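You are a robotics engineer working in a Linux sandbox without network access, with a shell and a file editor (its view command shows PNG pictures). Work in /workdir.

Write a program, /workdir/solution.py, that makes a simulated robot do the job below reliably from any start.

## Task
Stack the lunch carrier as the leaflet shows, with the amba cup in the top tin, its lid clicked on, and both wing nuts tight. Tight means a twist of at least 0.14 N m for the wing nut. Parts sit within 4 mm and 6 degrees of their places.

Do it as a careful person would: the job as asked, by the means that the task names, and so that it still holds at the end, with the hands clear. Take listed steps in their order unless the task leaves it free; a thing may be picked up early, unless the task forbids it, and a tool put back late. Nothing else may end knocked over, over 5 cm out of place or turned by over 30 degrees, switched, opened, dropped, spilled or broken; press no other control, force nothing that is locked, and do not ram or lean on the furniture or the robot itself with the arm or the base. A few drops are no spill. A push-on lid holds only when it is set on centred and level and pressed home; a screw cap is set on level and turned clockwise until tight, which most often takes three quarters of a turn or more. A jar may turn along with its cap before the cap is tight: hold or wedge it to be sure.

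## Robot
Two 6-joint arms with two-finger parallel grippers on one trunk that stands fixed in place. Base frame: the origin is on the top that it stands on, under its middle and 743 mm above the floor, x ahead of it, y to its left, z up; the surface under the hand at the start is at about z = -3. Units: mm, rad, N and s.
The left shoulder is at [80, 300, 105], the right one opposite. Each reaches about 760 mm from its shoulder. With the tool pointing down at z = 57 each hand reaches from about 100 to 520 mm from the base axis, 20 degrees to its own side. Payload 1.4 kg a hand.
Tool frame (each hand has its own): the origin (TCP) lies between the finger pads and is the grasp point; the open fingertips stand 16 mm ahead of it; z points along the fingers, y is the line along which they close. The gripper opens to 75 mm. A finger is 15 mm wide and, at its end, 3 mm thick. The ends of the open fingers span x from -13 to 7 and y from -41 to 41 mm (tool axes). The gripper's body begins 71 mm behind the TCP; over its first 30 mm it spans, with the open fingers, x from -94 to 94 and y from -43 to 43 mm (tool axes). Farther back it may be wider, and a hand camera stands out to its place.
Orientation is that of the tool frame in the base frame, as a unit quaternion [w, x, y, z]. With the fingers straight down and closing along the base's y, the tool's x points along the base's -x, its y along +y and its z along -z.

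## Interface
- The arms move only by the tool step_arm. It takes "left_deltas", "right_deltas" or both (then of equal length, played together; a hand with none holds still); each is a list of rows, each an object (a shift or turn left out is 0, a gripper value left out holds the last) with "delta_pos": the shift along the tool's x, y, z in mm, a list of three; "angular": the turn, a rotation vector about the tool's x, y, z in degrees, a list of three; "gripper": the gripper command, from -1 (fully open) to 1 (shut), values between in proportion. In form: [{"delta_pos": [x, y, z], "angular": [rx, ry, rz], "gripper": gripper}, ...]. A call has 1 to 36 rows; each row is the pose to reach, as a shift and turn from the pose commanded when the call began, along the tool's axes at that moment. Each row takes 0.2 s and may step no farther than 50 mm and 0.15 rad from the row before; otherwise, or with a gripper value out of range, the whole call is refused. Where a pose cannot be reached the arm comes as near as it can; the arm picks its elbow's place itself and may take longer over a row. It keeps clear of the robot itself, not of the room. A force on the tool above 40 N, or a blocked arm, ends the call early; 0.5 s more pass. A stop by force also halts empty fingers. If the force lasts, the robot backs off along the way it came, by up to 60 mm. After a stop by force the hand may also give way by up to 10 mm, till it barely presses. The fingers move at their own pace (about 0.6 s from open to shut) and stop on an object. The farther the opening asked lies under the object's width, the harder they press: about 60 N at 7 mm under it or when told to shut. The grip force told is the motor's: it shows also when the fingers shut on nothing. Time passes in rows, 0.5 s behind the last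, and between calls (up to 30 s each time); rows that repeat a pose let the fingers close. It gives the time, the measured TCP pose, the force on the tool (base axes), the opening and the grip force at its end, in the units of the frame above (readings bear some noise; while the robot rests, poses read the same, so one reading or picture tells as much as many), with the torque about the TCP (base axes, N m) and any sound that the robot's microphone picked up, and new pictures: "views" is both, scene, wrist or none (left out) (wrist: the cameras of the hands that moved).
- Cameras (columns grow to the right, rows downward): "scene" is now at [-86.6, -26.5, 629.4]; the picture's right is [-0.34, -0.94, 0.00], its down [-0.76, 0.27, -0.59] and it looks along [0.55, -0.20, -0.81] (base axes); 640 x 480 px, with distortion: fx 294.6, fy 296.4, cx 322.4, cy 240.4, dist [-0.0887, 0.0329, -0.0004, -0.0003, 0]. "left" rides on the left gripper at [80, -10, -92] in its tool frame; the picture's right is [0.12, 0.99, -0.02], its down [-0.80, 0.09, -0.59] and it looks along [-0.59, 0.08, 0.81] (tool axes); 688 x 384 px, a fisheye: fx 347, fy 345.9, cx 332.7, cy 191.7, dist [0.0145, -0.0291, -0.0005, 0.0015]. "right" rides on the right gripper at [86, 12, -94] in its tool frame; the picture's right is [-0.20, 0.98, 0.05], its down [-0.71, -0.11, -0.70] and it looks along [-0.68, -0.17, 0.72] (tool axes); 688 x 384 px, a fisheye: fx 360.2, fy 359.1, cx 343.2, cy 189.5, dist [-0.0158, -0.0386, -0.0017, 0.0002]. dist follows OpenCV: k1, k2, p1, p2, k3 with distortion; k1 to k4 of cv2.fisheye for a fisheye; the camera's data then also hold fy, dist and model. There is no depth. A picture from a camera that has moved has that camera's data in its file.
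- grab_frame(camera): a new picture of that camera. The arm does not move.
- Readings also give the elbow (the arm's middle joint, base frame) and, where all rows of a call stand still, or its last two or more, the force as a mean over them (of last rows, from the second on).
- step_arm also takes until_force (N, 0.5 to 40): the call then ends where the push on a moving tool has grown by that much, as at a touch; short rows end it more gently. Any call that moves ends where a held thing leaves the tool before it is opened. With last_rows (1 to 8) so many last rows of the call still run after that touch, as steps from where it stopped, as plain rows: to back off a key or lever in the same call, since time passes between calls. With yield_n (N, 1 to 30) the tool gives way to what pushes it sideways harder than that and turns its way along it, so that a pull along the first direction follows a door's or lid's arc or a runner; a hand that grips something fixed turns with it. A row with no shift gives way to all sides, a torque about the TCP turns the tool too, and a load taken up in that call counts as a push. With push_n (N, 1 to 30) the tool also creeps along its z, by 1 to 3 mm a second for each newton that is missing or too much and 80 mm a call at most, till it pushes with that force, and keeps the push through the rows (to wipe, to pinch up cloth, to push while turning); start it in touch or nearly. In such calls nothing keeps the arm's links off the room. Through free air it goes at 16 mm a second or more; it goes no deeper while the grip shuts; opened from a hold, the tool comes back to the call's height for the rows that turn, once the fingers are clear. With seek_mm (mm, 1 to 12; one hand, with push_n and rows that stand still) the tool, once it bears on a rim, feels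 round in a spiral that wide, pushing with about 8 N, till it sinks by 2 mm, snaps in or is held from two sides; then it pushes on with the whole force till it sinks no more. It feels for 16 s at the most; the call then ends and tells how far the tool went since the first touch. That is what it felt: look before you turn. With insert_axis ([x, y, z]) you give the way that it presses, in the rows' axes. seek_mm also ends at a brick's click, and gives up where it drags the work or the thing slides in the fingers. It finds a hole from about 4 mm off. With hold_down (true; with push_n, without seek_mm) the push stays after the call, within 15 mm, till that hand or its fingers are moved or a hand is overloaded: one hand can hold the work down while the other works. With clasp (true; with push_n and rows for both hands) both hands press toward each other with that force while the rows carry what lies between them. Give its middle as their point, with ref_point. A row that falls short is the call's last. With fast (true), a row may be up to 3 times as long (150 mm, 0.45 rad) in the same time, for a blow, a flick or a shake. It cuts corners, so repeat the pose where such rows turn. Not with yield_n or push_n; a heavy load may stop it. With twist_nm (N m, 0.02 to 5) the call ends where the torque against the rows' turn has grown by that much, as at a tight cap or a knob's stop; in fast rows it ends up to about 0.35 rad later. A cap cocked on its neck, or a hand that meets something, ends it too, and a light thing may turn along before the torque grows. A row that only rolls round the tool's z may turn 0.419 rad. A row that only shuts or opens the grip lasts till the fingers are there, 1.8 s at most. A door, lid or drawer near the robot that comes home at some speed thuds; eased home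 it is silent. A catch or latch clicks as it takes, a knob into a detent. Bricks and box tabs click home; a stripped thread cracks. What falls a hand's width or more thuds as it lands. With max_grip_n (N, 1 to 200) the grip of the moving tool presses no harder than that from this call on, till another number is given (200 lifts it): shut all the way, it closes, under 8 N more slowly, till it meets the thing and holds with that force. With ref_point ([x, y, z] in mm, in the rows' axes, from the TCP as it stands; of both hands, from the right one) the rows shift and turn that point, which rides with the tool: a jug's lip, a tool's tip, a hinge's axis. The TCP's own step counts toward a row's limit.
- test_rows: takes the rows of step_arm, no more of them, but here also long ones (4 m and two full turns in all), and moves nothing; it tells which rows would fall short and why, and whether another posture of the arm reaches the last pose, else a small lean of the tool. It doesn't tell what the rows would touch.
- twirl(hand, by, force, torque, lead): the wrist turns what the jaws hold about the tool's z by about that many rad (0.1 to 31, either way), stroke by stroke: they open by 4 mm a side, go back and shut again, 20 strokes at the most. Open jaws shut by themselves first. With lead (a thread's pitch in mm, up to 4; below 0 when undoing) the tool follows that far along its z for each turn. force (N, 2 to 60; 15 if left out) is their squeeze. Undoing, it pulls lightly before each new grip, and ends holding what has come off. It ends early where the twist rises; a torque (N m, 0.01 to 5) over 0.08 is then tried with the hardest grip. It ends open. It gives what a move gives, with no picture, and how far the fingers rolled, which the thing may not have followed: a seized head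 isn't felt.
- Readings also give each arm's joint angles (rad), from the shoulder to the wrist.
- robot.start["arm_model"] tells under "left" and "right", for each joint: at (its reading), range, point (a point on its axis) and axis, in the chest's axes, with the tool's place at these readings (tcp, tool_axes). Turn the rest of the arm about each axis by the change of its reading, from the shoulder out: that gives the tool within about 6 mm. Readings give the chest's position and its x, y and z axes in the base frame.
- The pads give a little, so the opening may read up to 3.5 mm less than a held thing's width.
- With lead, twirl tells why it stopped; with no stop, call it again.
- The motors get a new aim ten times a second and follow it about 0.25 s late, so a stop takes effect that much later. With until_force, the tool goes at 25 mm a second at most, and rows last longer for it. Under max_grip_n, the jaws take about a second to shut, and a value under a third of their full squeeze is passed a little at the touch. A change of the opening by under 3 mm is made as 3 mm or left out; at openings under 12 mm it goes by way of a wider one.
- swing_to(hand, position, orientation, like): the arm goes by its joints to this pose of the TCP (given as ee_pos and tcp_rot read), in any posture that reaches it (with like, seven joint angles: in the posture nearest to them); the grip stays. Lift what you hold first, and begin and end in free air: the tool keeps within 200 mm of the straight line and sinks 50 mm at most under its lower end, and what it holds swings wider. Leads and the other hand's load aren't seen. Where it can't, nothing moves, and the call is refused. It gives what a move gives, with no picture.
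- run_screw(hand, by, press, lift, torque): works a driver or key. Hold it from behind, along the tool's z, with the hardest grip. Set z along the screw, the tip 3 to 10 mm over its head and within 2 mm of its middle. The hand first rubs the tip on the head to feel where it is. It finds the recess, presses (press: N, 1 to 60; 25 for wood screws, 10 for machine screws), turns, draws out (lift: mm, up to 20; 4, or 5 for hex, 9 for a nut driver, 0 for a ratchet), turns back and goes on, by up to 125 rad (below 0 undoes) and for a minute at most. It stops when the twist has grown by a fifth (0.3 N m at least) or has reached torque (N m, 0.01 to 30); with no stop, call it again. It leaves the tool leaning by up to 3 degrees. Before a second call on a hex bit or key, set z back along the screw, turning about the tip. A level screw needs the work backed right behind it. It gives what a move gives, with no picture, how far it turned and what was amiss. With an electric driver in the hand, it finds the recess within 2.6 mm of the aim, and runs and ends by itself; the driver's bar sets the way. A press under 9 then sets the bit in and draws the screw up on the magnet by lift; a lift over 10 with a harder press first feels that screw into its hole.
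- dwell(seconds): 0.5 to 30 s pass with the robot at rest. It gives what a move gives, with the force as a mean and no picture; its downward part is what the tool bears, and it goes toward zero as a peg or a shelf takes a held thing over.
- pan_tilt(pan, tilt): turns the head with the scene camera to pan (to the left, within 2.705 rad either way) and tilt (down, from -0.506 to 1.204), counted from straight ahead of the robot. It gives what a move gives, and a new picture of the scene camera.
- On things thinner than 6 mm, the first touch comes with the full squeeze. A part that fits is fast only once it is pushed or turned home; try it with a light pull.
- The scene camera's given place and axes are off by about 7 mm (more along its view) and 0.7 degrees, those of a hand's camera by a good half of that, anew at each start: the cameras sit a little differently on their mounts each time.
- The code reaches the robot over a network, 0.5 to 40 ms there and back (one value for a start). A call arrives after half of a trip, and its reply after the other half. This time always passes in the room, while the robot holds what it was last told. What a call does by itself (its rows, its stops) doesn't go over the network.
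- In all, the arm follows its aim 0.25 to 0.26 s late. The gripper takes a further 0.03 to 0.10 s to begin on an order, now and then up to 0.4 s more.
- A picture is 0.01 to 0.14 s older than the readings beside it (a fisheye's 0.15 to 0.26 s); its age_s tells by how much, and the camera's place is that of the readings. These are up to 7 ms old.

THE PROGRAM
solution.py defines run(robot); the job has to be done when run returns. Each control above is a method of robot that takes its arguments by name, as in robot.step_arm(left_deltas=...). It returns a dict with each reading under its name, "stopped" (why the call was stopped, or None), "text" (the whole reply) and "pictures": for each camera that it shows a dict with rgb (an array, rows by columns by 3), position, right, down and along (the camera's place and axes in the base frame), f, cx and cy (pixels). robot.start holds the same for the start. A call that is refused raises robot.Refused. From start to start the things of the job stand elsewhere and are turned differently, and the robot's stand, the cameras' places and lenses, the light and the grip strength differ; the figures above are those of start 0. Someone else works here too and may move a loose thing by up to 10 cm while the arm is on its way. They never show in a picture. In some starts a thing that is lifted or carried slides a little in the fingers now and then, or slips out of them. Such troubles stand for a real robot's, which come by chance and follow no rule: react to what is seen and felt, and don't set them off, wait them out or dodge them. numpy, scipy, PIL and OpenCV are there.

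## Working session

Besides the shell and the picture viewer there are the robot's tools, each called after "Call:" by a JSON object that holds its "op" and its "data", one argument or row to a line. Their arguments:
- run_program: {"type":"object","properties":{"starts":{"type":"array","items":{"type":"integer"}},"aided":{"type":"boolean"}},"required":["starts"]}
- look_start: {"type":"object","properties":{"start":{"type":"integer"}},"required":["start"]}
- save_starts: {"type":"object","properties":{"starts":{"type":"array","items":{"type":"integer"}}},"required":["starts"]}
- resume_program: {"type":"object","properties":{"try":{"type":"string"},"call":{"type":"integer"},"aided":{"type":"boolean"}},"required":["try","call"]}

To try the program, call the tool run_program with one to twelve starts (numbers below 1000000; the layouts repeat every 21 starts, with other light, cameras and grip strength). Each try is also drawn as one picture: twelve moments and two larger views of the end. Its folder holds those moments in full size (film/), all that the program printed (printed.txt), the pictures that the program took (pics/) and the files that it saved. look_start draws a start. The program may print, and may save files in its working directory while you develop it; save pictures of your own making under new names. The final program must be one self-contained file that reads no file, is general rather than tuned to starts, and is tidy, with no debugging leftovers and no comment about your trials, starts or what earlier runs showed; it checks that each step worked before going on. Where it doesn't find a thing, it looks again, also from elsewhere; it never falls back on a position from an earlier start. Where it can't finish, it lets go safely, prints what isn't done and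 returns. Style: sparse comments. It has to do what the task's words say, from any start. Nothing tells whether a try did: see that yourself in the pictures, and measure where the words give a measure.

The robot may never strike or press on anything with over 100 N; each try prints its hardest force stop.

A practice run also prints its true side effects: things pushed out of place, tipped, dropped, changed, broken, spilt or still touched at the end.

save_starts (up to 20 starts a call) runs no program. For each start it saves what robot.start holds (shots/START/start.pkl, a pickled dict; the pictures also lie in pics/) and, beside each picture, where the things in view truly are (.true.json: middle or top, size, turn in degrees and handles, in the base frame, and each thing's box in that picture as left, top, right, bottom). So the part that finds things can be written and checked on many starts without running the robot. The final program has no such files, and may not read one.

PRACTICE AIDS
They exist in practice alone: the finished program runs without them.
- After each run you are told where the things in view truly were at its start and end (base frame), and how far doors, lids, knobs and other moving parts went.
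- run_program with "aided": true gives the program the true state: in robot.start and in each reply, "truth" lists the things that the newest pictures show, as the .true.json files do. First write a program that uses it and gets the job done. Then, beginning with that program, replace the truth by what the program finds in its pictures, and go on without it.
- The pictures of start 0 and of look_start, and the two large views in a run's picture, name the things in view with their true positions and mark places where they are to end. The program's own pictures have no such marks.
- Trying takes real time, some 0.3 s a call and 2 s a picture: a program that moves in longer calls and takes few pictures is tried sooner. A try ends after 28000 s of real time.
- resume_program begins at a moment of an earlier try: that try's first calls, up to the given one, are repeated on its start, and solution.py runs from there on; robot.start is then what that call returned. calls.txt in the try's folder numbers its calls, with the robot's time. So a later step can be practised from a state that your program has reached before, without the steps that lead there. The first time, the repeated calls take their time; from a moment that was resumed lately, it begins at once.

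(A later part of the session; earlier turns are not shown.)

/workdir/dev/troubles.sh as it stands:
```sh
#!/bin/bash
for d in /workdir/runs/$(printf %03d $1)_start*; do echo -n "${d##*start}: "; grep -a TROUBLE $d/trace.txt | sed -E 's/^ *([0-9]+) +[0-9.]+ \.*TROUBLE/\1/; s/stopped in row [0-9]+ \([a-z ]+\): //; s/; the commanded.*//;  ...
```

Call:
{"op": "run_program", "data": {
  "starts": [273,275,276,278,279,280,281,282,283,288,290,291],
  "aided": true
}}

```text
start 273: the program ran to its end; ended at 924 s after 727 calls; force stops 0; side effects: none; picture: runs/041_start273/film.png
truly, at the start (base frame, mm): carrier frame middle [389.0, -166.0, 101.0], turned -27.0 degrees; red stew tin middle [453.0, 50.0, 19.0], turned -103.0 degrees; green dolma tin middle [294.0, 18.0, 19.0], turned -83.0 degrees; blue rice tin middle [502.0, 197.0, 19.0], turned 94.0 degrees; cream salad tin middle [173.0, 193.0, 19.0], turned -84.0 degrees; amba cup middle [149.0, -530.0, 10.0], turned -32.0 degrees; steel carrier lid middle [401.0, -368.0, 11.0], turned 169.0 degrees; carrier handle middle [221.0, -268.0, 21.0], turned -104.0 degrees; yellow cup lid middle [210.0, -634.0, 2.0], turned -6.0 degrees; wing nut middle [268.0, -481.0, 3.0], turned 62.0 degrees; wing nut middle [320.0, -497.0, 3.0], turned -64.0 degrees; peg block middle [418.0, -512.0, 18.0], turned -112.0 degrees; lunch carrier leaflet middle [637.0, -207.0, 132.0], turned -85.0 degrees
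truly, at the end (base frame, mm): carrier frame middle [317.0, -21.0, 101.0], turned 88.0 degrees; red stew tin middle [317.0, -20.0, 24.0], turned -91.0 degrees; green dolma tin middle [317.0, -20.0, 64.0], turned 88.0 degrees; blue rice tin middle [317.0, -21.0, 103.0], turned 88.0 degrees; cream salad tin middle [318.0, -20.0, 143.0], turned -92.0 degrees; steel carrier lid middle [319.0, -19.0, 173.0], turned 133.0 degrees; carrier handle middle [317.0, -21.0, 211.0], turned 88.0 degrees; wing nut middle [319.0, 43.0, 209.0], turned 99.0 degrees; wing nut middle [315.0, -84.0, 209.0], turned 129.0 degrees; peg block middle [418.0, -512.0, 18.0], turned -112.0 degrees
fr30 fr93 re166 gr239 bl304 cr357 cu404 ca462 li509 ha591 nu658 se724 fr727 calls 727 cpu 168 real 1760

start 275: the program ran to its end; ended at 949 s after 758 calls; force stops 0; side effects: none; picture: runs/041_start275/film.png
truly, at the start (base frame, mm): carrier frame middle [363.0, 53.0, 94.0], turned 138.0 degrees; red stew tin middle [666.0, 464.0, 13.0], turned -147.0 degrees; green dolma tin middle [371.0, 286.0, 13.0], turned 178.0 degrees; blue rice tin middle [353.0, -160.0, 13.0], turned -134.0 degrees; cream salad tin middle [543.0, 234.0, 13.0], turned -139.0 degrees; amba cup middle [263.0, 115.0, 4.0], turned -59.0 degrees; steel carrier lid middle [233.0, -93.0, 6.0], turned -77.0 degrees; carrier handle middle [411.0, 455.0, 16.0], turned -135.0 degrees; yellow cup lid middle [192.0, 51.0, -4.0], turned 117.0 degrees; wing nut middle [48.0, -71.0, -2.0], turned 77.0 degrees; wing nut middle [196.0, -190.0, -2.0], turned -59.0 degrees; peg block middle [281.0, -349.0, 2.0], turned -127.0 degrees; lunch carrier leaflet middle [579.0, -110.0, 127.0], turned -121.0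 degrees
truly, at the end (base frame, mm): carrier frame middle [368.0, 30.0, 94.0], turned 92.0 degrees; red stew tin middle [368.0, 29.0, 19.0], turned 93.0 degrees; green dolma tin middle [368.0, 30.0, 58.0], turned 93.0 degrees; blue rice tin middle [369.0, 31.0, 96.0], turned -88.0 degrees; cream salad tin middle [368.0, 30.0, 135.0], turned 93.0 degrees; steel carrier lid middle [368.0, 32.0, 165.0], turned -88.0 degrees; carrier handle middle [368.0, 30.0, 202.0], turned -88.0 degrees; wing nut middle [370.0, -33.0, 199.0], turned 84.0 degrees; wing nut middle [366.0, 93.0, 199.0], turned 88.0 degrees; peg block middle [281.0, -349.0, 2.0], turned -127.0 degrees
fr31 fr71 re144 gr235 bl320 cr380 cu424 ca500 li550 ha600 nu659 se755 fr758 calls 758 cpu 174 real 1857

start 276: the program ran to its end; ended at 1306 s after 938 calls; force stops 0; side effects: none; picture: runs/041_start276/film.png
truly, at the start (base frame, mm): carrier frame middle [440.0, -236.0, 98.0], turned -106.0 degrees; red stew tin middle [460.0, -409.0, 13.0], turned 99.0 degrees; green dolma tin middle [384.0, -39.0, 13.0], turned -110.0 degrees; blue rice tin middle [472.0, 162.0, 13.0], turned 23.0 degrees; cream salad tin middle [138.0, 70.0, 13.0], turned -75.0 degrees; amba cup middle [347.0, -517.0, 4.0], turned 157.0 degrees; steel carrier lid middle [250.0, -122.0, 6.0], turned -96.0 degrees; carrier handle middle [244.0, -325.0, 16.0], turned 107.0 degrees; yellow cup lid middle [655.0, -697.0, -4.0], turned 33.0 degrees; wing nut middle [622.0, -646.0, -3.0], turned 176.0 degrees; wing nut middle [625.0, -437.0, -3.0], turned 27.0 degrees; peg block middle [504.0, -576.0, 12.0], turned -53.0 degrees
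truly, at the end (base frame, mm): carrier frame middle [315.0, 80.0, 98.0], turned -85.0 degrees; red stew tin middle [314.0, 80.0, 19.0], turned -85.0 degrees; green dolma tin middle [315.0, 80.0, 60.0], turned -85.0 degrees; blue rice tin middle [314.0, 80.0, 101.0], turned 95.0 degrees; cream salad tin middle [314.0, 80.0, 141.0], turned -85.0 degrees; steel carrier lid middle [315.0, 80.0, 172.0], turned -57.0 degrees; carrier handle middle [315.0, 80.0, 212.0], turned 95.0 degrees; wing nut middle [309.0, 146.0, 208.0], turned 111.0 degrees; wing nut middle [320.0, 15.0, 208.0], turned 115.0 degrees; peg block middle [504.0, -576.0, 12.0], turned -53.0 degrees
fr30 fr67 re140 gr206 bl263 cr318 cu372 ca540! li587 ha676 nu785 se935!! fr938 calls 938 cpu 257 real 2264

start 278: the program ran to its end; ended at 838 s after 702 calls; force stops 0; side effects: none; picture: runs/041_start278/film.png
truly, at the start (base frame, mm): carrier frame middle [409.0, 74.0, 101.0], turned 157.0 degrees; red stew tin middle [209.0, 331.0, 16.0], turned -90.0 degrees; green dolma tin middle [404.0, -112.0, 16.0], turned 85.0 degrees; blue rice tin middle [212.0, 165.0, 16.0], turned 27.0 degrees; cream salad tin middle [384.0, 457.0, 16.0], turned -68.0 degrees; amba cup middle [546.0, -292.0, 7.0], turned 160.0 degrees; steel carrier lid middle [450.0, 240.0, 8.0], turned -126.0 degrees; carrier handle middle [546.0, 439.0, 19.0], turned -155.0 degrees; yellow cup lid middle [377.0, -378.0, -2.0], turned -106.0 degrees; wing nut middle [281.0, -230.0, 0.0], turned 149.0 degrees; wing nut middle [546.0, -192.0, 0.0], turned 106.0 degrees; peg block middle [478.0, -265.0, 15.0], turned -113.0 degrees; lunch carrier leaflet middle [626.0, 66.0, 126.0], turned -87.0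 degrees
truly, at the end (base frame, mm): carrier frame middle [360.0, 43.0, 101.0], turned 88.0 degrees; red stew tin middle [361.0, 42.0, 22.0], turned 88.0 degrees; green dolma tin middle [361.0, 43.0, 63.0], turned 88.0 degrees; blue rice tin middle [361.0, 43.0, 103.0], turned 88.0 degrees; cream salad tin middle [360.0, 43.0, 144.0], turned -91.0 degrees; steel carrier lid middle [361.0, 44.0, 175.0], turned -162.0 degrees; carrier handle middle [360.0, 43.0, 214.0], turned -91.0 degrees; wing nut middle [362.0, 109.0, 211.0], turned 89.0 degrees; wing nut middle [358.0, -23.0, 211.0], turned 111.0 degrees; peg block middle [478.0, -265.0, 15.0], turned -113.0 degrees
fr30 fr65 re140 gr210 bl283 cr336 cu383 ca447 li487 ha535 nu631 se699 fr702 calls 702 cpu 159 real 1669

start 279: the program ran to its end; ended at 1122 s after 806 calls; force stops 0; side effects: none; picture: runs/041_start279/film.png
truly, at the start (base frame, mm): carrier frame middle [284.0, 301.0, 94.0], turned 162.0 degrees; red stew tin middle [419.0, 96.0, 12.0], turned -89.0 degrees; green dolma tin middle [183.0, 516.0, 12.0], turned -126.0 degrees; blue rice tin middle [421.0, 759.0, 12.0], turned -166.0 degrees; cream salad tin middle [408.0, 503.0, 12.0], turned -103.0 degrees; amba cup middle [101.0, -155.0, 3.0], turned 60.0 degrees; steel carrier lid middle [169.0, 713.0, 5.0], turned 174.0 degrees; carrier handle middle [145.0, 65.0, 14.0], turned 166.0 degrees; yellow cup lid middle [289.0, -226.0, -5.0], turned -63.0 degrees; wing nut middle [356.0, -45.0, -3.0], turned -118.0 degrees; wing nut middle [422.0, -182.0, -3.0], turned 79.0 degrees; lunch carrier leaflet middle [630.0, 357.0, 120.0], turned -88.0 degrees; peg block middle [474.0, -73.0, 11.0], turned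 -63.0 degrees
truly, at the end (base frame, mm): carrier frame middle [295.0, 24.0, 94.0], turned 93.0 degrees; red stew tin middle [296.0, 25.0, 18.0], turned -87.0 degrees; green dolma tin middle [296.0, 24.0, 57.0], turned 92.0 degrees; blue rice tin middle [296.0, 25.0, 97.0], turned 93.0 degrees; cream salad tin middle [295.0, 25.0, 136.0], turned 93.0 degrees; steel carrier lid middle [295.0, 24.0, 166.0], turned -57.0 degrees; carrier handle middle [295.0, 24.0, 204.0], turned -88.0 degrees; wing nut middle [292.0, 88.0, 202.0], turned 105.0 degrees; wing nut middle [298.0, -40.0, 202.0], turned 135.0 degrees; myrtle sprig middle [321.0, -746.0, 98.0], turned -91.0 degrees; red candle middle [171.0, -742.0, 48.0], turned -91.0 degrees; myrtle sprig middle [319.0, -830.0, 98.0], turned -91.0 degrees; red candle middle [170.0, -799.0, 48.0], turned -91.0 degrees; candle block middle [319.0, -830.0, 16.0], turned -91.0 degrees; lunch carrier leaflet middle [630.0, 357.0, 120.0], turned -88.0 degrees; candle block middle [169.0, -828.0, 6.0], turned -91.0 degrees
fr30 fr100 re166 gr233 bl300 cr357 cu401 ca474 li521 ha573 nu745!!!! se803 fr806 calls 806 cpu 228 real 1969

start 280: the program ran to its end; ended at 1058 s after 777 calls; force stops 0; side effects: none; picture: runs/041_start280/film.png
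truly, at the start (base frame, mm): carrier frame middle [239.0, 315.0, 105.0], turned 64.0 degrees; red stew tin middle [358.0, 150.0, 20.0], turned -56.0 degrees; green dolma tin middle [2.0, 449.0, 20.0], turned 161.0 degrees; blue rice tin middle [-19.0, 650.0, 20.0], turned 64.0 degrees; cream salad tin middle [286.0, 557.0, 20.0], turned -65.0 degrees; amba cup middle [137.0, -65.0, 10.0], turned -21.0 degrees; steel carrier lid middle [67.0, 143.0, 12.0], turned -79.0 degrees; carrier handle middle [175.0, 791.0, 22.0], turned 124.0 degrees; yellow cup lid middle [260.0, -189.0, 2.0], turned 158.0 degrees; wing nut middle [268.0, 169.0, 3.0], turned 19.0 degrees; wing nut middle [276.0, -11.0, 3.0], turned 64.0 degrees; lunch carrier leaflet middle [547.0, 337.0, 134.0], turned -80.0 degrees; peg block middle [398.0, -93.0, 19.0], turned -55.0 degrees; myrtle sprig middle [445.0, -702.0, 92.0], turned -79.0 degrees
truly, at the end (base frame, mm): carrier frame middle [281.0, 52.0, 105.0], turned 94.0 degrees; red stew tin middle [281.0, 52.0, 25.0], turned -85.0 degrees; green dolma tin middle [281.0, 52.0, 67.0], turned -85.0 degrees; blue rice tin middle [281.0, 53.0, 108.0], turned -85.0 degrees; cream salad tin middle [281.0, 51.0, 149.0], turned -86.0 degrees; steel carrier lid middle [282.0, 53.0, 181.0], turned 177.0 degrees; carrier handle middle [281.0, 52.0, 221.0], turned 95.0 degrees; wing nut middle [276.0, 119.0, 218.0], turned 21.0 degrees; wing nut middle [286.0, -14.0, 218.0], turned 114.0 degrees; myrtle sprig middle [445.0, -702.0, 92.0], turned -79.0 degrees; red candle middle [298.0, -729.0, 49.0], turned -79.0 degrees; lunch carrier leaflet middle [547.0, 337.0, 134.0], turned -80.0 degrees; red candle middle [308.0, -779.0, 49.0], turned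 -79.0 degrees; myrtle sprig middle [460.0, -775.0, 92.0], turned -79.0 degrees; candle block middle [313.0, -805.0, 11.0], turned -79.0 degrees; yellow candle middle [318.0, -830.0, 49.0], turned -79.0 degrees
fr31 fr98 re178 gr246 bl311 cr380 cu420 ca496 li543 ha594 nu694 se774 fr777 calls 777 cpu 227 real 1960

start 281: the program ran to its end; ended at 3127 s after 1700 calls; force stops 0; side effects: none; picture: runs/041_start281/film.png
truly, at the start (base frame, mm): carrier frame middle [299.0, 106.0, 104.0], turned 175.0 degrees; red stew tin middle [536.0, 420.0, 17.0], turned -177.0 degrees; green dolma tin middle [321.0, 482.0, 17.0], turned 10.0 degrees; blue rice tin middle [211.0, -155.0, 17.0], turned -29.0 degrees; cream salad tin middle [413.0, 240.0, 17.0], turned -78.0 degrees; amba cup middle [95.0, 139.0, 8.0], turned -54.0 degrees; steel carrier lid middle [240.0, 290.0, 9.0], turned -140.0 degrees; carrier handle middle [207.0, -457.0, 20.0], turned -118.0 degrees; yellow cup lid middle [584.0, -271.0, -1.0], turned -20.0 degrees; wing nut middle [594.0, -274.0, 10.0], turned -80.0 degrees; wing nut middle [324.0, -255.0, 1.0], turned -158.0 degrees; peg block middle [355.0, -363.0, 16.0], turned -109.0 degrees; lunch carrier leaflet middle [610.0, 55.0, 134.0], turned -93.0 degrees
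truly, at the end (base frame, mm): carrier frame middle [316.0, 25.0, 104.0], turned 93.0 degrees; red stew tin middle [316.0, 26.0, 23.0], turned 94.0 degrees; green dolma tin middle [316.0, 25.0, 65.0], turned -87.0 degrees; blue rice tin middle [316.0, 26.0, 106.0], turned -86.0 degrees; cream salad tin middle [317.0, 25.0, 148.0], turned -87.0 degrees; steel carrier lid middle [316.0, 23.0, 179.0], turned -149.0 degrees; carrier handle middle [317.0, 25.0, 219.0], turned -86.0 degrees; wing nut middle [390.0, -173.0, 1.0], turned -71.0 degrees; wing nut middle [311.0, 93.0, 216.0], turned 102.0 degrees; peg block middle [355.0, -363.0, 16.0], turned -109.0 degrees; lunch carrier leaflet middle [610.0, 55.0, 134.0], turned -93.0 degrees
fr30 fr65 re132 gr198 bl257 cr313 cu375 ca1490!!!!!!!!!!!!!!!!!!!!!!!!!!!!!!!!!!!!!!!!!!!!!!!!!!!!!!!!!!!!!!!!!!!!!!!!!!!!!!!!!! li1536 ha1621 nu1695   File "/workdir/dev/sol.py", line 1103, in follow
  File "/workdir/dev/sol.py", line 1087, in send
  File "/workdir/dev/h.py", line 28, in f
SystemError: call limit
calls 1701 cpu 603 real 3863

start 282: the program ran to its end; ended at 900 s after 690 calls; force stops 0; side effects: none; picture: runs/041_start282/film.png
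truly, at the start (base frame, mm): carrier frame middle [353.0, -223.0, 101.0], turned 172.0 degrees; red stew tin middle [413.0, -51.0, 17.0], turned -95.0 degrees; green dolma tin middle [139.0, -121.0, 17.0], turned 3.0 degrees; blue rice tin middle [190.0, 79.0, 17.0], turned 176.0 degrees; cream salad tin middle [396.0, -399.0, 17.0], turned -75.0 degrees; amba cup middle [308.0, -502.0, 8.0], turned 100.0 degrees; steel carrier lid middle [204.0, -374.0, 10.0], turned -128.0 degrees; carrier handle middle [537.0, 180.0, 20.0], turned 79.0 degrees; yellow cup lid middle [181.0, -592.0, 0.0], turned -2.0 degrees; wing nut middle [216.0, -598.0, 2.0], turned -1.0 degrees; wing nut middle [471.0, -541.0, 2.0], turned 15.0 degrees; peg block middle [344.0, -626.0, 6.0], turned -109.0 degrees
truly, at the end (base frame, mm): carrier frame middle [268.0, -37.0, 101.0], turned -87.0 degrees; red stew tin middle [269.0, -37.0, 23.0], turned -87.0 degrees; green dolma tin middle [269.0, -37.0, 63.0], turned 93.0 degrees; blue rice tin middle [268.0, -38.0, 104.0], turned -87.0 degrees; cream salad tin middle [268.0, -37.0, 144.0], turned -88.0 degrees; steel carrier lid middle [269.0, -34.0, 175.0], turned 2.0 degrees; carrier handle middle [268.0, -36.0, 213.0], turned 93.0 degrees; wing nut middle [265.0, 28.0, 209.0], turned 106.0 degrees; wing nut middle [272.0, -102.0, 209.0], turned 156.0 degrees; peg block middle [344.0, -626.0, 6.0], turned -109.0 degrees; lunch carrier leaflet middle [615.0, -279.0, 132.0], turned -94.0 degrees
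fr30 fr68 re142 gr209 bl272 cr325 cu374! ca437 li487 ha541 nu627 se687 fr690 calls 690 cpu 160 real 1675

start 283: the program ran to its end; ended at 920 s after 732 calls; force stops 0; side effects: none; picture: runs/041_start283/film.png
truly, at the start (base frame, mm): carrier frame middle [248.0, 143.0, 104.0], turned 61.0 degrees; red stew tin middle [203.0, 373.0, 21.0], turned -82.0 degrees; green dolma tin middle [379.0, 405.0, 21.0], turned -101.0 degrees; blue rice tin middle [396.0, -18.0, 21.0], turned 130.0 degrees; cream salad tin middle [123.0, -59.0, 21.0], turned -87.0 degrees; amba cup middle [295.0, -200.0, 12.0], turned 105.0 degrees; steel carrier lid middle [30.0, 512.0, 13.0], turned -2.0 degrees; carrier handle middle [311.0, 597.0, 23.0], turned -57.0 degrees; yellow cup lid middle [378.0, -329.0, 3.0], turned -159.0 degrees; wing nut middle [300.0, -261.0, 5.0], turned -38.0 degrees; wing nut middle [425.0, -118.0, 5.0], turned -176.0 degrees; peg block middle [429.0, -181.0, 9.0], turned -37.0 degrees; lunch carrier leaflet middle [572.0, 226.0, 142.0], turned -89.0 degrees
truly, at the end (base frame, mm): carrier frame middle [317.0, 1.0, 104.0], turned 90.0 degrees; red stew tin middle [318.0, 0.0, 26.0], turned 90.0 degrees; green dolma tin middle [317.0, 0.0, 67.0], turned 90.0 degrees; blue rice tin middle [317.0, 2.0, 107.0], turned 90.0 degrees; cream salad tin middle [317.0, 0.0, 147.0], turned -91.0 degrees; steel carrier lid middle [318.0, 1.0, 177.0], turned 173.0 degrees; carrier handle middle [317.0, 0.0, 216.0], turned -90.0 degrees; wing nut middle [317.0, 66.0, 212.0], turned 93.0 degrees; wing nut middle [317.0, -64.0, 212.0], turned 143.0 degrees; myrtle sprig middle [345.0, -852.0, 107.0], turned -87.0 degrees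; peg block middle [429.0, -181.0, 9.0], turned -37.0 degrees; red candle middle [196.0, -861.0, 54.0], turned -87.0 degrees; lunch carrier leaflet middle [572.0, 226.0, 142.0], turned -89.0 degrees
fr30 fr142! re217 gr291 bl352 cr406 cu455 ca513 li564 ha617 nu672 se729 fr732 calls 732 cpu 170 real 1725

start 288: the program ran to its end; ended at 1205 s after 883 calls; force stops 0; side effects: none; picture: runs/041_start288/film.png
truly, at the start (base frame, mm): carrier frame middle [449.0, -158.0, 101.0], turned 10.0 degrees; red stew tin middle [213.0, -80.0, 15.0], turned -25.0 degrees; green dolma tin middle [258.0, 201.0, 15.0], turned 78.0 degrees; blue rice tin middle [227.0, -492.0, 15.0], turned -120.0 degrees; cream salad tin middle [458.0, 62.0, 15.0], turned 97.0 degrees; amba cup middle [240.0, -244.0, 5.0], turned -151.0 degrees; steel carrier lid middle [468.0, 263.0, 7.0], turned 148.0 degrees; carrier handle middle [484.0, -387.0, 17.0], turned -93.0 degrees; yellow cup lid middle [379.0, -561.0, -3.0], turned -28.0 degrees; wing nut middle [521.0, -246.0, -2.0], turned -11.0 degrees; wing nut middle [483.0, -608.0, -2.0], turned -131.0 degrees; peg block middle [566.0, -525.0, 14.0], turned -91.0 degrees; lunch carrier leaflet middle [647.0, -53.0, 126.0], turned -86.0 degrees
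truly, at the end (base frame, mm): carrier frame middle [334.0, 3.0, 101.0], turned 88.0 degrees; red stew tin middle [334.0, 4.0, 21.0], turned -92.0 degrees; green dolma tin middle [335.0, 4.0, 62.0], turned 88.0 degrees; blue rice tin middle [334.0, 3.0, 104.0], turned -93.0 degrees; cream salad tin middle [334.0, 3.0, 145.0], turned 88.0 degrees; steel carrier lid middle [334.0, 2.0, 177.0], turned 53.0 degrees; carrier handle middle [333.0, 2.0, 217.0], turned -92.0 degrees; wing nut middle [331.0, -64.0, 215.0], turned 103.0 degrees; wing nut middle [337.0, 70.0, 215.0], turned 102.0 degrees; peg block middle [566.0, -525.0, 14.0], turned -91.0 degrees
fr30 fr66 re165! gr242 bl305 cr373 cu419 ca478 li520 ha571 nu634 se880!!!!!! fr883 calls 883 cpu 239 real 2058

start 290: the program ran to its end; ended at 966 s after 767 calls; force stops 0; side effects: none; picture: runs/041_start290/film.png
truly, at the start (base frame, mm): carrier frame middle [412.0, -134.0, 103.0], turned -5.0 degrees; red stew tin middle [392.0, 98.0, 19.0], turned -28.0 degrees; green dolma tin middle [195.0, -8.0, 19.0], turned -98.0 degrees; blue rice tin middle [455.0, 280.0, 19.0], turned 76.0 degrees; cream salad tin middle [455.0, -333.0, 19.0], turned -126.0 degrees; amba cup middle [307.0, -595.0, 10.0], turned -158.0 degrees; steel carrier lid middle [271.0, 203.0, 12.0], turned -107.0 degrees; carrier handle middle [238.0, -362.0, 22.0], turned 62.0 degrees; yellow cup lid middle [674.0, -505.0, 2.0], turned -111.0 degrees; wing nut middle [384.0, -618.0, 4.0], turned -74.0 degrees; wing nut middle [406.0, -549.0, 4.0], turned -129.0 degrees; peg block middle [472.0, -475.0, 8.0], turned -37.0 degrees; lunch carrier leaflet middle [663.0, -197.0, 121.0], turned -90.0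 degrees
truly, at the end (base frame, mm): carrier frame middle [336.0, -41.0, 103.0], turned 92.0 degrees; red stew tin middle [336.0, -41.0, 25.0], turned -87.0 degrees; green dolma tin middle [336.0, -41.0, 65.0], turned -87.0 degrees; blue rice tin middle [337.0, -42.0, 105.0], turned 92.0 degrees; cream salad tin middle [337.0, -41.0, 145.0], turned -88.0 degrees; steel carrier lid middle [339.0, -41.0, 176.0], turned -170.0 degrees; carrier handle middle [337.0, -41.0, 214.0], turned 93.0 degrees; wing nut middle [334.0, 24.0, 211.0], turned 95.0 degrees; wing nut middle [339.0, -106.0, 211.0], turned -178.0 degrees; peg block middle [472.0, -475.0, 8.0], turned -37.0 degrees
fr30 fr68 re166 gr230 bl293 cr361 cu412 ca519 li564 ha642 nu704 se764 fr767 calls 767 cpu 196 real 1854

start 291: the program ran to its end; ended at 905 s after 717 calls; force stops 0; side effects: none; picture: runs/041_start291/film.png
truly, at the start (base frame, mm): carrier frame middle [379.0, -228.0, 112.0], turned -107.0 degrees; red stew tin middle [441.0, 173.0, 23.0], turned -149.0 degrees; green dolma tin middle [415.0, -15.0, 23.0], turned -32.0 degrees; blue rice tin middle [131.0, 121.0, 23.0], turned 107.0 degrees; cream salad tin middle [192.0, -61.0, 23.0], turned 132.0 degrees; amba cup middle [154.0, -652.0, 13.0], turned -72.0 degrees; steel carrier lid middle [203.0, -498.0, 15.0], turned 169.0 degrees; carrier handle middle [414.0, -480.0, 26.0], turned 104.0 degrees; yellow cup lid middle [298.0, -619.0, 4.0], turned 39.0 degrees; wing nut middle [544.0, -589.0, 6.0], turned -69.0 degrees; wing nut middle [505.0, -666.0, 6.0], turned 79.0 degrees; peg block middle [425.0, -653.0, 22.0], turned -106.0 degrees
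truly, at the end (base frame, mm): carrier frame middle [277.0, 59.0, 112.0], turned -89.0 degrees; red stew tin middle [278.0, 59.0, 29.0], turned 92.0 degrees; green dolma tin middle [277.0, 59.0, 72.0], turned -88.0 degrees; blue rice tin middle [278.0, 60.0, 115.0], turned 91.0 degrees; cream salad tin middle [277.0, 58.0, 158.0], turned 92.0 degrees; steel carrier lid middle [276.0, 60.0, 191.0], turned -157.0 degrees; carrier handle middle [277.0, 59.0, 232.0], turned 90.0 degrees; wing nut middle [279.0, -11.0, 227.0], turned 114.0 degrees; wing nut middle [276.0, 128.0, 227.0], turned 171.0 degrees; peg block middle [425.0, -653.0, 22.0], turned -106.0 degrees
fr30 fr66 re137 gr213 bl272 cr333 cu393 ca451 li496 ha549 nu629 se714 fr717 calls 717 cpu 176 real 1706
```

```bash
cd /workdir/dev; ./troubles.sh 41 30 2>&1 | cut -c1-200 | head -90; python3 picks.py 41 | grep MISS | cut -c1-200 | head -20
```

```text
273: 
275: 
276: 399 fingers missed second nut;803 fingers missed second nut;861 fingers missed second nut;
278: 
279: 592 fingers missed nut;615 fingers missed nut;638 fingers missed nut;659 fingers missed nut;
280: 499 arm would meet robot;600 no free way for right arm;
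281: 382 second nut is out of reach;394 second nut is out of reach;406 second nut is out of reach;418 second nut is out of reach;430 second nut is out of reach;442 second nut is out of reach;454 secon
282: 330 cup moved;
283: 61 frame does not come down on table;
288: 84 held thing left tool;652 fingers missed second nut;674 fingers missed second nut;701 fingers missed second nut;728 fingers missed second nut;755 fingers missed second nut;789 fingers missed se
290: 
291: 
288@699 dip0.49 xz-0.9 w[11.4 -1.5 19.6] wz14.9 low20.0 tilt68/0 gap0 MISS
288@726 dip0.55 xz-0.8 w[ 3.9 -0.2 12.3] wz15.4 low10.6 tilt54/0 gap0 MISS
279@613 dip0.73 xz-0.7 w[ 2.8  0.2 13.7] wz8.7 low4.2 tilt88/90 gap0 MISS
279@657 dip0.74 xz-0.7 w[ 3.4 -0.5 14.8] wz8.8 low5.5 tilt88/90 gap6.2 MISS
279@636 dip0.74 xz-0.7 w[ 3.7 -0.1 16.0] wz8.8 low6.4 tilt88/90 gap0 MISS
276@397 dip0.74 xz-0.7 w[ 2.4  4.0 11.0] wz9.4 low2.3 tilt88/90 gap0 MISS
288@787 dip0.76 xz-0.7 w[ 0.7 -0.4 13.7] wz9.7 low3.8 tilt92/90 gap0 MISS
276@801 dip0.76 xz-0.6 w[ 4.4  0.5 16.9] wz6.6 low5.3 tilt86/90 gap0 MISS
279@590 dip0.77 xz-0.6 w[ 2.8 -0.5 14.3] wz8.6 low4.5 tilt89/90 gap0 MISS
288@753 dip0.78 xz-0.4 w[-0.5 -3.6 17.1] wz14.8 low3.8 tilt52/0 gap2.9 MISS
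288@672 dip0.80 xz-0.6 w[ 3.5  5.8 17.4] wz6.5 low5.4 tilt89/90 gap0 MISS
288@650 dip0.86 xz-0.5 w[ 1.0  0.2 15.4] wz8.3 low4.4 tilt88/90 gap0 MISS
276@859 dip0.98 xz+0.2 w[-1.7  2.1 16.1] wz5.9 low4.0 tilt90/90 gap6.8 MISS
```

```bash
cd /workdir/src; wc -l *; cat 7_grips.py
```

```text
    15 0_head.py
   178 1_kin.py
   120 2_vision.py
    72 3_parts.py
   381 4_world.py
   239 5_plan.py
   183 6_rig.py
    53 7_grips.py
   378 8_handling.py
   472 9_job.py
  2091 total
# Grips

BEST_GRIP = 33
SWEET_SPOT = np.array([320.0, 0.0])


class Grip:
    """Tool poses on a part, as (way of holding, turn by which the part looks the same)."""

    def __init__(self, ways, turns, width, spare, force, seat_turns=None):
        self.place, self.axes, self.depth, self.cost = (np.array(column, float) for column in zip(*ways))
        self.turns, self.seat_turns = (spun(np.arange(n) * 2 * np.pi / n) for n in (turns, seat_turns or turns))
        self.width, self.spare, self.force = width, spare, force

    def tools(self, scale, seated=False):
        return (self.seat_turns if seated else self.turns) @ (pose(self.place * scale, self.axes) @ raised(-self.depth))[:, None]


def round_grip(z, width, force, most_lean):
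    ways = [((0, 0, z), aim(0, lean), 11, 4 * abs(lean - 0.32) + 40 * max(lean - most_lean, 0))
            for lean in np.linspace(-0.44, 0.84, 17)]
    return Grip(ways, 24, width, 18, force)


TIN_GRIP = Grip([(rot(2, side * angle) @ (0, side * TIN_RADIUS, 42), aim(side * angle, lean), 10, 6 * abs(lean - 0.5))
                 for side in (1, -1) for angle in np.arange(-1.0, 1.05, 0.2) for lean in np.arange(0.35, 1.05, 0.13)],
                2, 3, 22, 200)
BY_THE_WINGS = [((0, 0, WING_Z), aim(np.pi / 2, side * lean), 12.5, 3 * abs(lean - 1.45))
                for side in (1, -1) for lean in np.arange(0.4, 2.35, 0.1)]
BY_THE_ENDS = [((0, 0, 10), rot(0, -np.pi / 2) @ aim(side + slant, lean), 12.5, 4 + 4 * abs(slant) + lean)
               for side in (0, np.pi) for slant in np.linspace(-0.8, 0.8, 5) for lean in np.linspace(0, 0.76, 7)]
NUT_GRIP = Grip(BY_THE_WINGS + BY_THE_ENDS, 2, 32, 16, 40, 36)
GRIPS = {
    "frame": Grip([((ROD_X, 0, z), aim(heading, lean), 4, abs(lean - 1.2) + z / 100) for z in (85, 130, 175)
                   for heading in (1.3, 1.6, 1.9, -1.3, -1.6, -1.9) for lean in (1.05, 1.2, 1.35)], 2, 5.6, 34, 200),
    **dict.fromkeys(TINS, TIN_GRIP), **dict.fromkeys(NUTS, NUT_GRIP),
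    "cup": round_grip(20, 42, 25, 0.52), "cap": round_grip(7.5, 49, 20, 0.5), "lid": round_grip(23, 25, 200, 1),
    "handle": Grip([((0, 0, GRIP_Z), rot(1, tilt) @ aim(np.pi / 2, lean), 6, 3 * abs(lean - 0.6) + 4 * abs(tilt))
                    for lean in np.arange(0.2, 1.0, 0.1) for tilt in np.linspace(-0.4, 0.4, 5)], 2, 16, 24, 200),
}
EAR_GRIP = Grip([((-ROD_X, 0, PLATE_TOP + level * TIN_PITCH + EAR_Z), aim(heading, lean), 10,
                  4 * abs(heading) + 4 * abs(lean - 1.2) + level)
                 for level in (2, 3) for heading in np.linspace(-0.3, 0.3, 5) for lean in np.arange(0.9, 1.5, 0.1)],
                1, 23, 22, 200)

Seat = namedtuple("Seat", "base x z entry")
SEATS = {  # on which part each one ends, where, and the height at which it first meets its guide
    **{name: Seat("frame", 0, PLATE_TOP + i * TIN_PITCH, ROD_TOP - EAR_Z + EAR_HALF) for i, name in enumerate(TINS)},
    "cup": Seat("cream", 0, 7, 14), "cap": Seat("cup", 0, 21, 27), "lid": Seat("cream", 0, 41, 46),
    "handle": Seat("frame", 0, 203, ROD_TOP),
    NUTS[0]: Seat("frame", ROD_X, 214.5, ROD_TOP), NUTS[1]: Seat("frame", -ROD_X, 214.5, ROD_TOP),
}
```

```bash
cd /workdir/src; cat 8_handling.py
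```

```text
# Finding, taking and setting down

SKIM = 5.5


def count_alike(tools, others, mm, rad):
    return sum((norm(tools[..., :3, 3] - other[:3, 3]) < mm) & ((tools * other)[..., :3, :3].sum((-1, -2)) > 3 - rad ** 2)
               for other in others)


def intrusion(hand, tools):
    """How far the wrist comes into the room that the other arm needs for watching."""
    wrist = (tools @ pose(WRIST_IN_TOOL))[..., :2, 3]
    return np.maximum(300 - norm(wrist - arm_base(OTHER[hand])[:2]), 0)


class Handler:
    def __init__(self, robot):
        self.rig = Rig(robot)
        self.world, self.space = self.rig.world, self.rig.space
        self.failed, self.barred = [], {hand: [] for hand in SIDE}

    def sweep(self, pans=(-1.15, -0.4, 0.4, 1.15), tilt=0.95):
        """Look over the table with the head; tells how well each part was seen at best."""
        views = [self.rig.gaze(pan, tilt) for pan in pans]
        self.space.find_board()
        self.space.widen()
        return {name: max(view[name] for view in views) for name in PARTS}

    def survey(self):
        """Look over the table with the arms in three places, as they hide much of it; then seek what is missing."""
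        rig = self.rig
        self.sweep()
        for hand in SIDE:
            rig.anchor(hand)
            rig.look(hand)
        for place in (lifted, parked):
            for hand in SIDE:
                with suppress(Trouble):
                    rig.travel(hand, place(hand))
                rig.look(hand)
            self.sweep()
        for name in PARTS:
            with suppress(Trouble):
                if name not in self.world.parent:
                    self.search(name)
                elif name in SMALL:
                    self.confirm(name)

    def inspect(self, point, distance, elevation=(0.75, 1.45), sights=()):
        hand = nearer_hand(point)
        self.rig.park(OTHER[hand])
        self.rig.go_and_see(hand, point, distance, elevation, sights)
        return self.rig.look(hand)

    def lies_there(self, name):
        """Look at a loose part from close by, and from other sides while it shows only faintly."""
        world, sights, seen = self.world, [], 0
        for far in (200, 170, 240):
            point = world.pose(name)[:3, 3]
            seen = 0.6 * seen + self.inspect(point, far, sights=sights)[name]
            if seen > 1.2 or sights and seen < 0.3:
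                break
            sights.append(point - world.camera(nearer_hand(point))[:3, 3])
        return seen > 1.2

    def search(self, name):
        """Find a loose part anew: with the head, else with the hands from where it was last seen outward."""
        world = self.world
        last = world.pose(name)[:2, 3] if name in world.parent else np.array([300.0, 0.0])
        self.rig.park_both()
        world.forget(name)
        for pan, tilt in self.space.rng.uniform((-0.3, 0.7), (0.3, 1.1), (3, 2)):
            if self.sweep(np.linspace(-1.3, 1.3, 5) + pan, tilt)[name] > 1.5 and name not in SMALL:
                return
            if name in world.parent:
                break
        spots = np.mgrid[130:600:190, -700:701:200].reshape(2, -1).T
        spots = spots[self.space.distance(np.c_[spots, np.full(len(spots), 400)]) > 0]
        spots = [last, *spots[np.argsort(norm(spots - last))]]
        for _ in range(40):
            if not spots:
                break
            guessed = name in world.parent
            with suppress(Trouble):
                if not guessed:
                    self.inspect(np.r_[spots.pop(0), world.table], 280)
                elif self.lies_there(name):
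                    return
            if guessed:
                world.forget(name)
        raise Trouble("the %s is nowhere to be seen" % name)

    def confirm(self, name):
        """Take a close look at a small loose part, and seek it if it is not there."""
        self.world.doubt(name, on_table(8, 0.4))
        with suppress(NoWay):
            if not self.lies_there(name):
                self.search(name)

    def opening(self, name):
        return GRIPS[name].width * self.world.scale + GRIPS[name].spare

    def holds(self, name, hand):
        width = GRIPS[name].width * self.world.scale
        return (8 if name in NUTS else max(width - 6, 0.7)) < self.world.gap[hand] < width + 4

    def hidden(self, name, hand, place, tools):
        """Whether other things hide a small part at this place from the hand's camera."""
        sights = np.linspace(apply(place, 9 * UP), (tools @ self.world.mount[hand])[..., :3, 3], 20)[1:]
        return name in SMALL and self.space.distance(sights, (name,), table=False).min(0) < 2

    def grip_scores(self, name, hand, place, rise=12, seated=False):
        """How good each grip is with the part at this place and up to so much higher; below zero where it will not do."""
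        tools = place @ GRIPS[name].tools(self.world.scale, seated)
        away = ik(OTHER[hand], parked(OTHER[hand]))
        lifts = np.linspace(0, rise, int(rise / 50) + 2)
        room = np.min([joint_room(self.world.joints(hand, raised(lift) @ tools)) for lift in lifts], 0)
        score = np.where(room > 0.07, BEST_GRIP + 30 * np.minimum(room - 0.3, 0) - GRIPS[name].cost[:, None], -1e3)
        for lift in (*lifts, rise + 35):
            ok = score > 0
            clear = self.space.fits(hand, raised(lift) @ tools[ok], 0.03, gap=self.opening(name), moved={name: place}, other=away)
            score[ok] += np.clip(clear - 8, -12, 0) / (3 if lift else 1.5) - 1e3 * (clear < 0) * (lift <= rise)
        tools = tools[score > 0]
        score[score > 0] -= intrusion(hand, tools) / 25 if seated else 6 * self.hidden(name, hand, place, tools @ raised(-15))
        return score

    def rise(self, name):
        """How far the part has to rise to come free."""
        return 12 + (self.world.parent[name] != "table" and (SEATS[name].entry - SEATS[name].z) * self.world.scale + 8)

    def take_scores(self, name, hand):
        place = self.world.pose(name)
        tools = place @ GRIPS[name].tools(self.world.scale)
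        return (self.grip_scores(name, hand, place, self.rise(name))
                - 3 * count_alike(tools, self.failed, 25, 0.4) - 1e3 * count_alike(tools, self.barred[hand], 12, 0.2))

    def at_hand(self, name, least=0):
        return any(self.take_scores(name, hand).max() > least for hand in SIDE)

    def close_in(self, hand, target, cameras):
        rig, world = self.rig, self.world
        if norm((target() - world.pose(hand))[:3, 3]) > 35:
            raise Trouble("things lie otherwise than expected")
        rig.slide(hand, target(), 5, learn=True)
        for _ in range(4):
            rig.look(*cameras)
            step = step_between(world.pose(hand) @ raised(12), target() @ raised(12))
            if norm(step[:3]) < 1.8:
                break
            rig.nudge(hand, step, apply(world.pose(hand), 12 * UP), spread(1, 0.03))

    def approach(self, name, hand, tool):
        """From where to come to a grip: along the fingers, which keeps the part in view, or else more from above."""
        ways = np.linspace(-tool[:3, 2], UP, 4)
        ways = np.vstack([ways, ways[1] + ring(0.5, 0, 9)[1:]])
        path = pose(np.multiply.outer((15, 30, 45), ways)) @ tool
        clear = np.minimum((self.space.fits(hand, path, 0.03, gap=self.opening(name)).T - (0, 3, 6)).min(-1), 8)
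        hidden = self.hidden(name, hand, self.world.pose(name), path[-1])
        return ways[(clear - 3 * norm(ways - ways[0]) - 6 * hidden).argmax()]

    def skimming(self, tool):
        """The tool pose with its fingertips just clear of the table, on which they would stick."""
        return raised(self.world.table + SKIM - apply(tool, ((-7, 0, 16), (7, 0, 16)))[:, 2].min()) @ tool

    def pick(self, name, hand, grip):
        rig, world = self.rig, self.world
        planned, rise, loose = world.pose(name) @ grip, self.rise(name), world.parent[name] == "table"
        flat = name in NUTS and world.pose(name)[2, 3] < world.table + 11

        def target():
            tools = world.pose(name) @ GRIPS[name].turns @ grip
            tool = tools[norm(step_between(planned, tools)[:, 3:]).argmin()]
            return self.skimming(tool) if flat else tool

        rig.park(OTHER[hand])
        if not rig.reaches(hand, planned):
            self.barred[hand].append(planned)
            raise Barred("the arm would meet the robot")
        self.failed.append(planned)
        way = self.approach(name, hand, planned)
        rig.travel(hand, pose(45 * way) @ planned, self.opening(name))
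        least = 1.5 if PARTS[name].lines else 0.6
        for height in (22, 10, 0):
            world.doubt(name, on_table(4, 0.05) / (1 if height == 22 else 3))
            if name == "frame":
                rig.face(target()[:3, 3])
            seen, change = rig.look(hand)[name], step_between(planned, target())
            if seen < least and height == 22 and not self.hidden(name, hand, world.pose(name), world.pose(hand)):
                raise (Lost if loose else Trouble)("the %s is not to be seen" % name)
            if norm(change[:3]) > 25 or norm(change[3:]) > 0.35:
                raise Trouble("the %s lies otherwise than expected" % name)
            if height:
                rig.slide(hand, pose(height * way) @ target())
        self.close_in(hand, target, (hand,))
        if flat:
            rig.slide(hand, raised(-SKIM) @ target(), 2)
        rig.jaws(hand, 0, max_grip_n=GRIPS[name].force)
        if not self.holds(name, hand):
            rig.jaws(hand, self.opening(name))
            world.doubt(name, on_table(8, 0.3))
            raise Trouble("the fingers missed the %s" % name)
        world.attach(name, hand, spread(3, 0.06))
        rig.look(hand)
        self.failed.pop()
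        rig.withdraw(hand, UP, max(rise, 40))
        self.look_at_load(name, hand)
        self.check_hold(name, hand)

    def look_at_load(self, name, hand):
        """See how the part lies in the fingers now. The frame may slide along its rod, which only the head can see."""
        self.world.doubt(name, spread(1.2, 0.035))
        self.rig.look(hand)
        if name == "frame":
            self.world.doubt_height(name, 25)
            self.rig.face(self.world.pose(name)[:3, 3])

    def check_hold(self, name, hand):
        if not self.holds(name, hand):
            raise Trouble("the %s slipped" % name)

    def best_turn(self, name, hand, place, turns, lifts):
        """The turn of the held part at which the arm has most room at this place."""
        tools = place @ turns @ self.world.relative(hand, name)
        room = np.min([joint_room(self.world.joints(hand, raised(lift) @ tools)) for lift in lifts], 0)
        away = ik(OTHER[hand], parked(OTHER[hand]))
        low, high = (self.space.fits(hand, raised(lift) @ tools, 0.03, gap=self.opening(name), cargo=False, other=away)
                     for lift in (0, lifts[-1]))
        score = np.minimum(low, 12) + np.minimum(high, 30) / 3 + 40 * np.minimum(room, 0.3) - 1e3 * (room < 0.03)
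        if score.max() < -3:
            raise Trouble("no room to set the %s down" % name)
        return turns[(score - intrusion(hand, tools) / 25 - 1e3 * (score < -3)).argmax()]

    def bring(self, name, hand, place, **options):
        return self.rig.slide(hand, place @ self.world.relative(hand, name), **options)

    def release(self, name, hand, parent):
        rig, world = self.rig, self.world
        world.attach(name, parent, spread(2, 0.03))
        rig.follow(hand, world.q[hand][None])
        rig.jaws(hand, self.opening(name) - 4)

    def lower(self, name, hand, place):
        """Bring the held part down on the table; tells whether it got there."""
        rig, world = self.rig, self.world
        rig.travel(hand, raised(25) @ place @ world.relative(hand, name))
        for height in (10, -2):
            self.look_at_load(name, hand)
            try:
                self.bring(name, hand, raised(height) @ place, mm=max(height, 4))
            except NoWay:
                rig.withdraw(hand, -UP, 13)
        self.look_at_load(name, hand)
        return apply(world.pose(name), PARTS[name].shell)[:, 2].min() < world.table + 10 or not self.holds(name, hand)

    def leave(self, name, hand):
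        self.release(name, hand, "table")
        self.world.settle(name, 4, 0.1)
        self.rig.withdraw(hand, -self.world.pose(hand)[:3, 2] if name == "frame" else UP)
        self.rig.look(hand)

    def free_places(self, name, centre, count):
        """Resting poses with room round them, at random but mostly near the centre."""
        world, space, part = self.world, self.space, PARTS[name]
        spots = centre + space.rng.normal(size=(5000, 2)) * np.linspace(4, 17, 5000)[:, None] ** 2
        bases = np.min([norm(spots - arm_base(hand)[:2]) for hand in SIDE], 0)
        spots = spots[((spots > (140, space.bench[0])) & (spots < (520, space.bench[1]))).all(-1) & (bases > 200)]
        yaws = space.rng.uniform(-np.pi, np.pi, len(spots))
        places = pose(np.c_[spots, np.full(len(spots), world.table)], rot(2, yaws))
        footprint = np.unique(apply(part.rest, part.shell * world.scale) * (1, 1, 0), axis=0)
        for height in (8, EAR_Z):
            outline = apply(raised(height) @ places, footprint)
            places = places[space.distance(outline, (name,), table=False).min(-1) > 30]
        return places[:count] @ part.rest

    def shift(self, name, places, worth):
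        """Carry the part to the best of the places that a hand can bring it to."""
        take = {hand: self.take_scores(name, hand) for hand in SIDE}
        best = 0.0, None
        for i in np.argsort(worth)[::-1]:
            if worth[i] + 2 * BEST_GRIP < best[0]:
                break
            for hand in (hand for hand in SIDE if take[hand].max() > 0):
                scores = take[hand] + self.grip_scores(name, hand, places[i]).max(-1)[:, None] + worth[i]
                if scores.max() > best[0]:
                    best = scores.max(), (hand, np.unravel_index(scores.argmax(), scores.shape), places[i])
        if not best[1]:
            raise Lost("there is no way to move the %s" % name)
        hand, grip, place = best[1]
        self.pick(name, hand, GRIPS[name].tools(self.world.scale)[grip])
        if not self.lower(name, hand, place @ self.best_turn(name, hand, place, GRIPS[name].turns, (0, 25))):
            self.rig.withdraw(hand, UP)
            raise Trouble("the %s does not come down on the table" % name)
        self.leave(name, hand)

    def drag(self, name):
        """Draw a low part that no grip reaches into the open, with shut fingertips behind it."""
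        rig, world = self.rig, self.world
        hand, behind = nearer_hand(world.pose(name)[:3, 3]), 18 if name in NUTS else 36

        def spot():
            return apply(world.pose(name), 8 * UP) * (1, 1, 0) + (world.table + 4) * UP

        out = (spot() - arm_base(hand)) * (1, 1, 0)
        pulls = np.vstack([ring(length, 0, 17)[1:] for length in (90, 55, 30)])
        gain = np.array([self.grip_scores(name, hand, pose(pull) @ world.pose(name)).max() for pull in pulls])
        if norm(out) > 620:
            gain = np.where(pulls @ out < -0.9 * norm(out) * norm(pulls), np.maximum(gain, 1) + 30 * (name == "cap"), gain)
        useful = np.nonzero((gain > 0) & (np.abs(spot() + pulls)[:, 1] < max(abs(spot()[1]) + 1, 450)))[0].repeat(1000)
        pulls, gain = pulls[useful], gain[useful]
        swerve, lean, roll = self.space.rng.uniform((-1, 0.1, -1.6), (1, 1.15, 1.6), (len(pulls), 3)).T
        swerve *= 0.3 if norm(out) > 560 else 2
        tips = pose(-behind * pulls / norm(pulls)[:, None], aim(bearing(out) + swerve, lean, roll)) @ raised(-16)
        score = gain + norm(pulls) / 15 + 4 * np.cos(2 * roll) ** 2
        for count, step in enumerate((0 * UP, pulls, pulls * 0.55, pulls * 0.1, 25 * UP)):
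            ok = score > 0
            clear = self.space.fits(hand, (pose(spot() + step) @ tips)[ok], 0.06, gap=0, skip=(name,), table=not count)
            score[ok] = (score[ok] + np.minimum(clear, 20) / 3) * (clear > 2 * bool(count))
        if not score.any():
            raise Lost("the %s is out of reach" % name)
        tip, pull = tips[score.argmax()], pulls[score.argmax()]

        def target(above):
            return pose(spot() + above * UP) @ tip

        rig.park(OTHER[hand])
        rig.jaws(hand, 0, max_grip_n=20)
        rig.travel(hand, target(25))
        world.doubt(name, on_table(4, 0.05))
        if rig.look(hand)[name] < 0.6:
            raise Lost("the %s is not to be seen" % name)
        self.close_in(hand, partial(target, 12), (hand,))
        start = target(-7)
        rig.slide(hand, start, 4)
        rig.slide(hand, pose(pull) @ start, 6, start=start)
        world.lay(name, world.pose(name)[:3, 3] + 0.9 * pull, bearing(world.pose(name)[:3, 0]), 25, 1)
        rig.withdraw(hand, UP)
        self.confirm(name)

    def stage(self, name, later):
        """Move the part to where a hand can take it in a way that suits its seat."""
        if name in SMALL + ("cup",) and not self.at_hand(name):
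            return self.drag(name)
        here = self.world.pose(name)[:2, 3]
        places = self.free_places(name, (300, here[1] / 2), 2000)
        places = places[norm(places[:, :2, 3] - SWEET_SPOT) > 190][:80]
        worth = [max((self.grip_scores(name, hand, place).max(-1) + later[hand]).max() for hand in SIDE)
                 for place in places]
        spots = places[:, :2, 3]
        self.shift(name, places, np.maximum(worth, 15 - norm(spots - (300, 0)) / 40) - norm(spots - here) / 150)

    def take(self, name, later):
        """Pick the part up, given each hand's scores at the seat for the ways of holding it. Tells the hand."""
        fair = max(scores.max() for scores in later.values()) - 5 - len(self.failed)
        later = {hand: np.where(scores > fair, scores, -1e3) for hand, scores in later.items()}
        for _ in range(6):
            scores = np.array([self.take_scores(name, hand) + later[hand][:, None] for hand in SIDE])
            if scores.max() > 0:
                side, way, spin = np.unravel_index(scores.argmax(), scores.shape)
                hand = list(SIDE)[side]
                self.pick(name, hand, GRIPS[name].tools(self.world.scale)[way, spin])
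                return hand
            self.stage(name, later)
        raise Trouble("no grip suits the %s" % name)

    def put_aside(self, name, hand):
        """Set a held part on the table, as near as there is room and as level as its grip allows."""
        world = self.world
        grip, spots = world.relative(hand, name), self.free_places(name, world.pose(name)[:2, 3], 300)
        for tilt in (0, 0.25, -0.25, 0.5, -0.5):
            places = spots @ pose(r=turn(tilt * grip[:3, 1]))
            places = raised(world.table - apply(places, PARTS[name].shell * world.scale)[..., 2].min(-1)) @ places
            fits = np.min([self.space.fits(hand, raised(lift) @ places @ grip, gap=self.opening(name), cargo=False)
                           for lift in (2, 25)], 0) >= 0
            if fits.any():
                self.lower(name, hand, places[fits.argmax()])
                return self.leave(name, hand)
        raise Trouble("no room to put the %s aside" % name)
```

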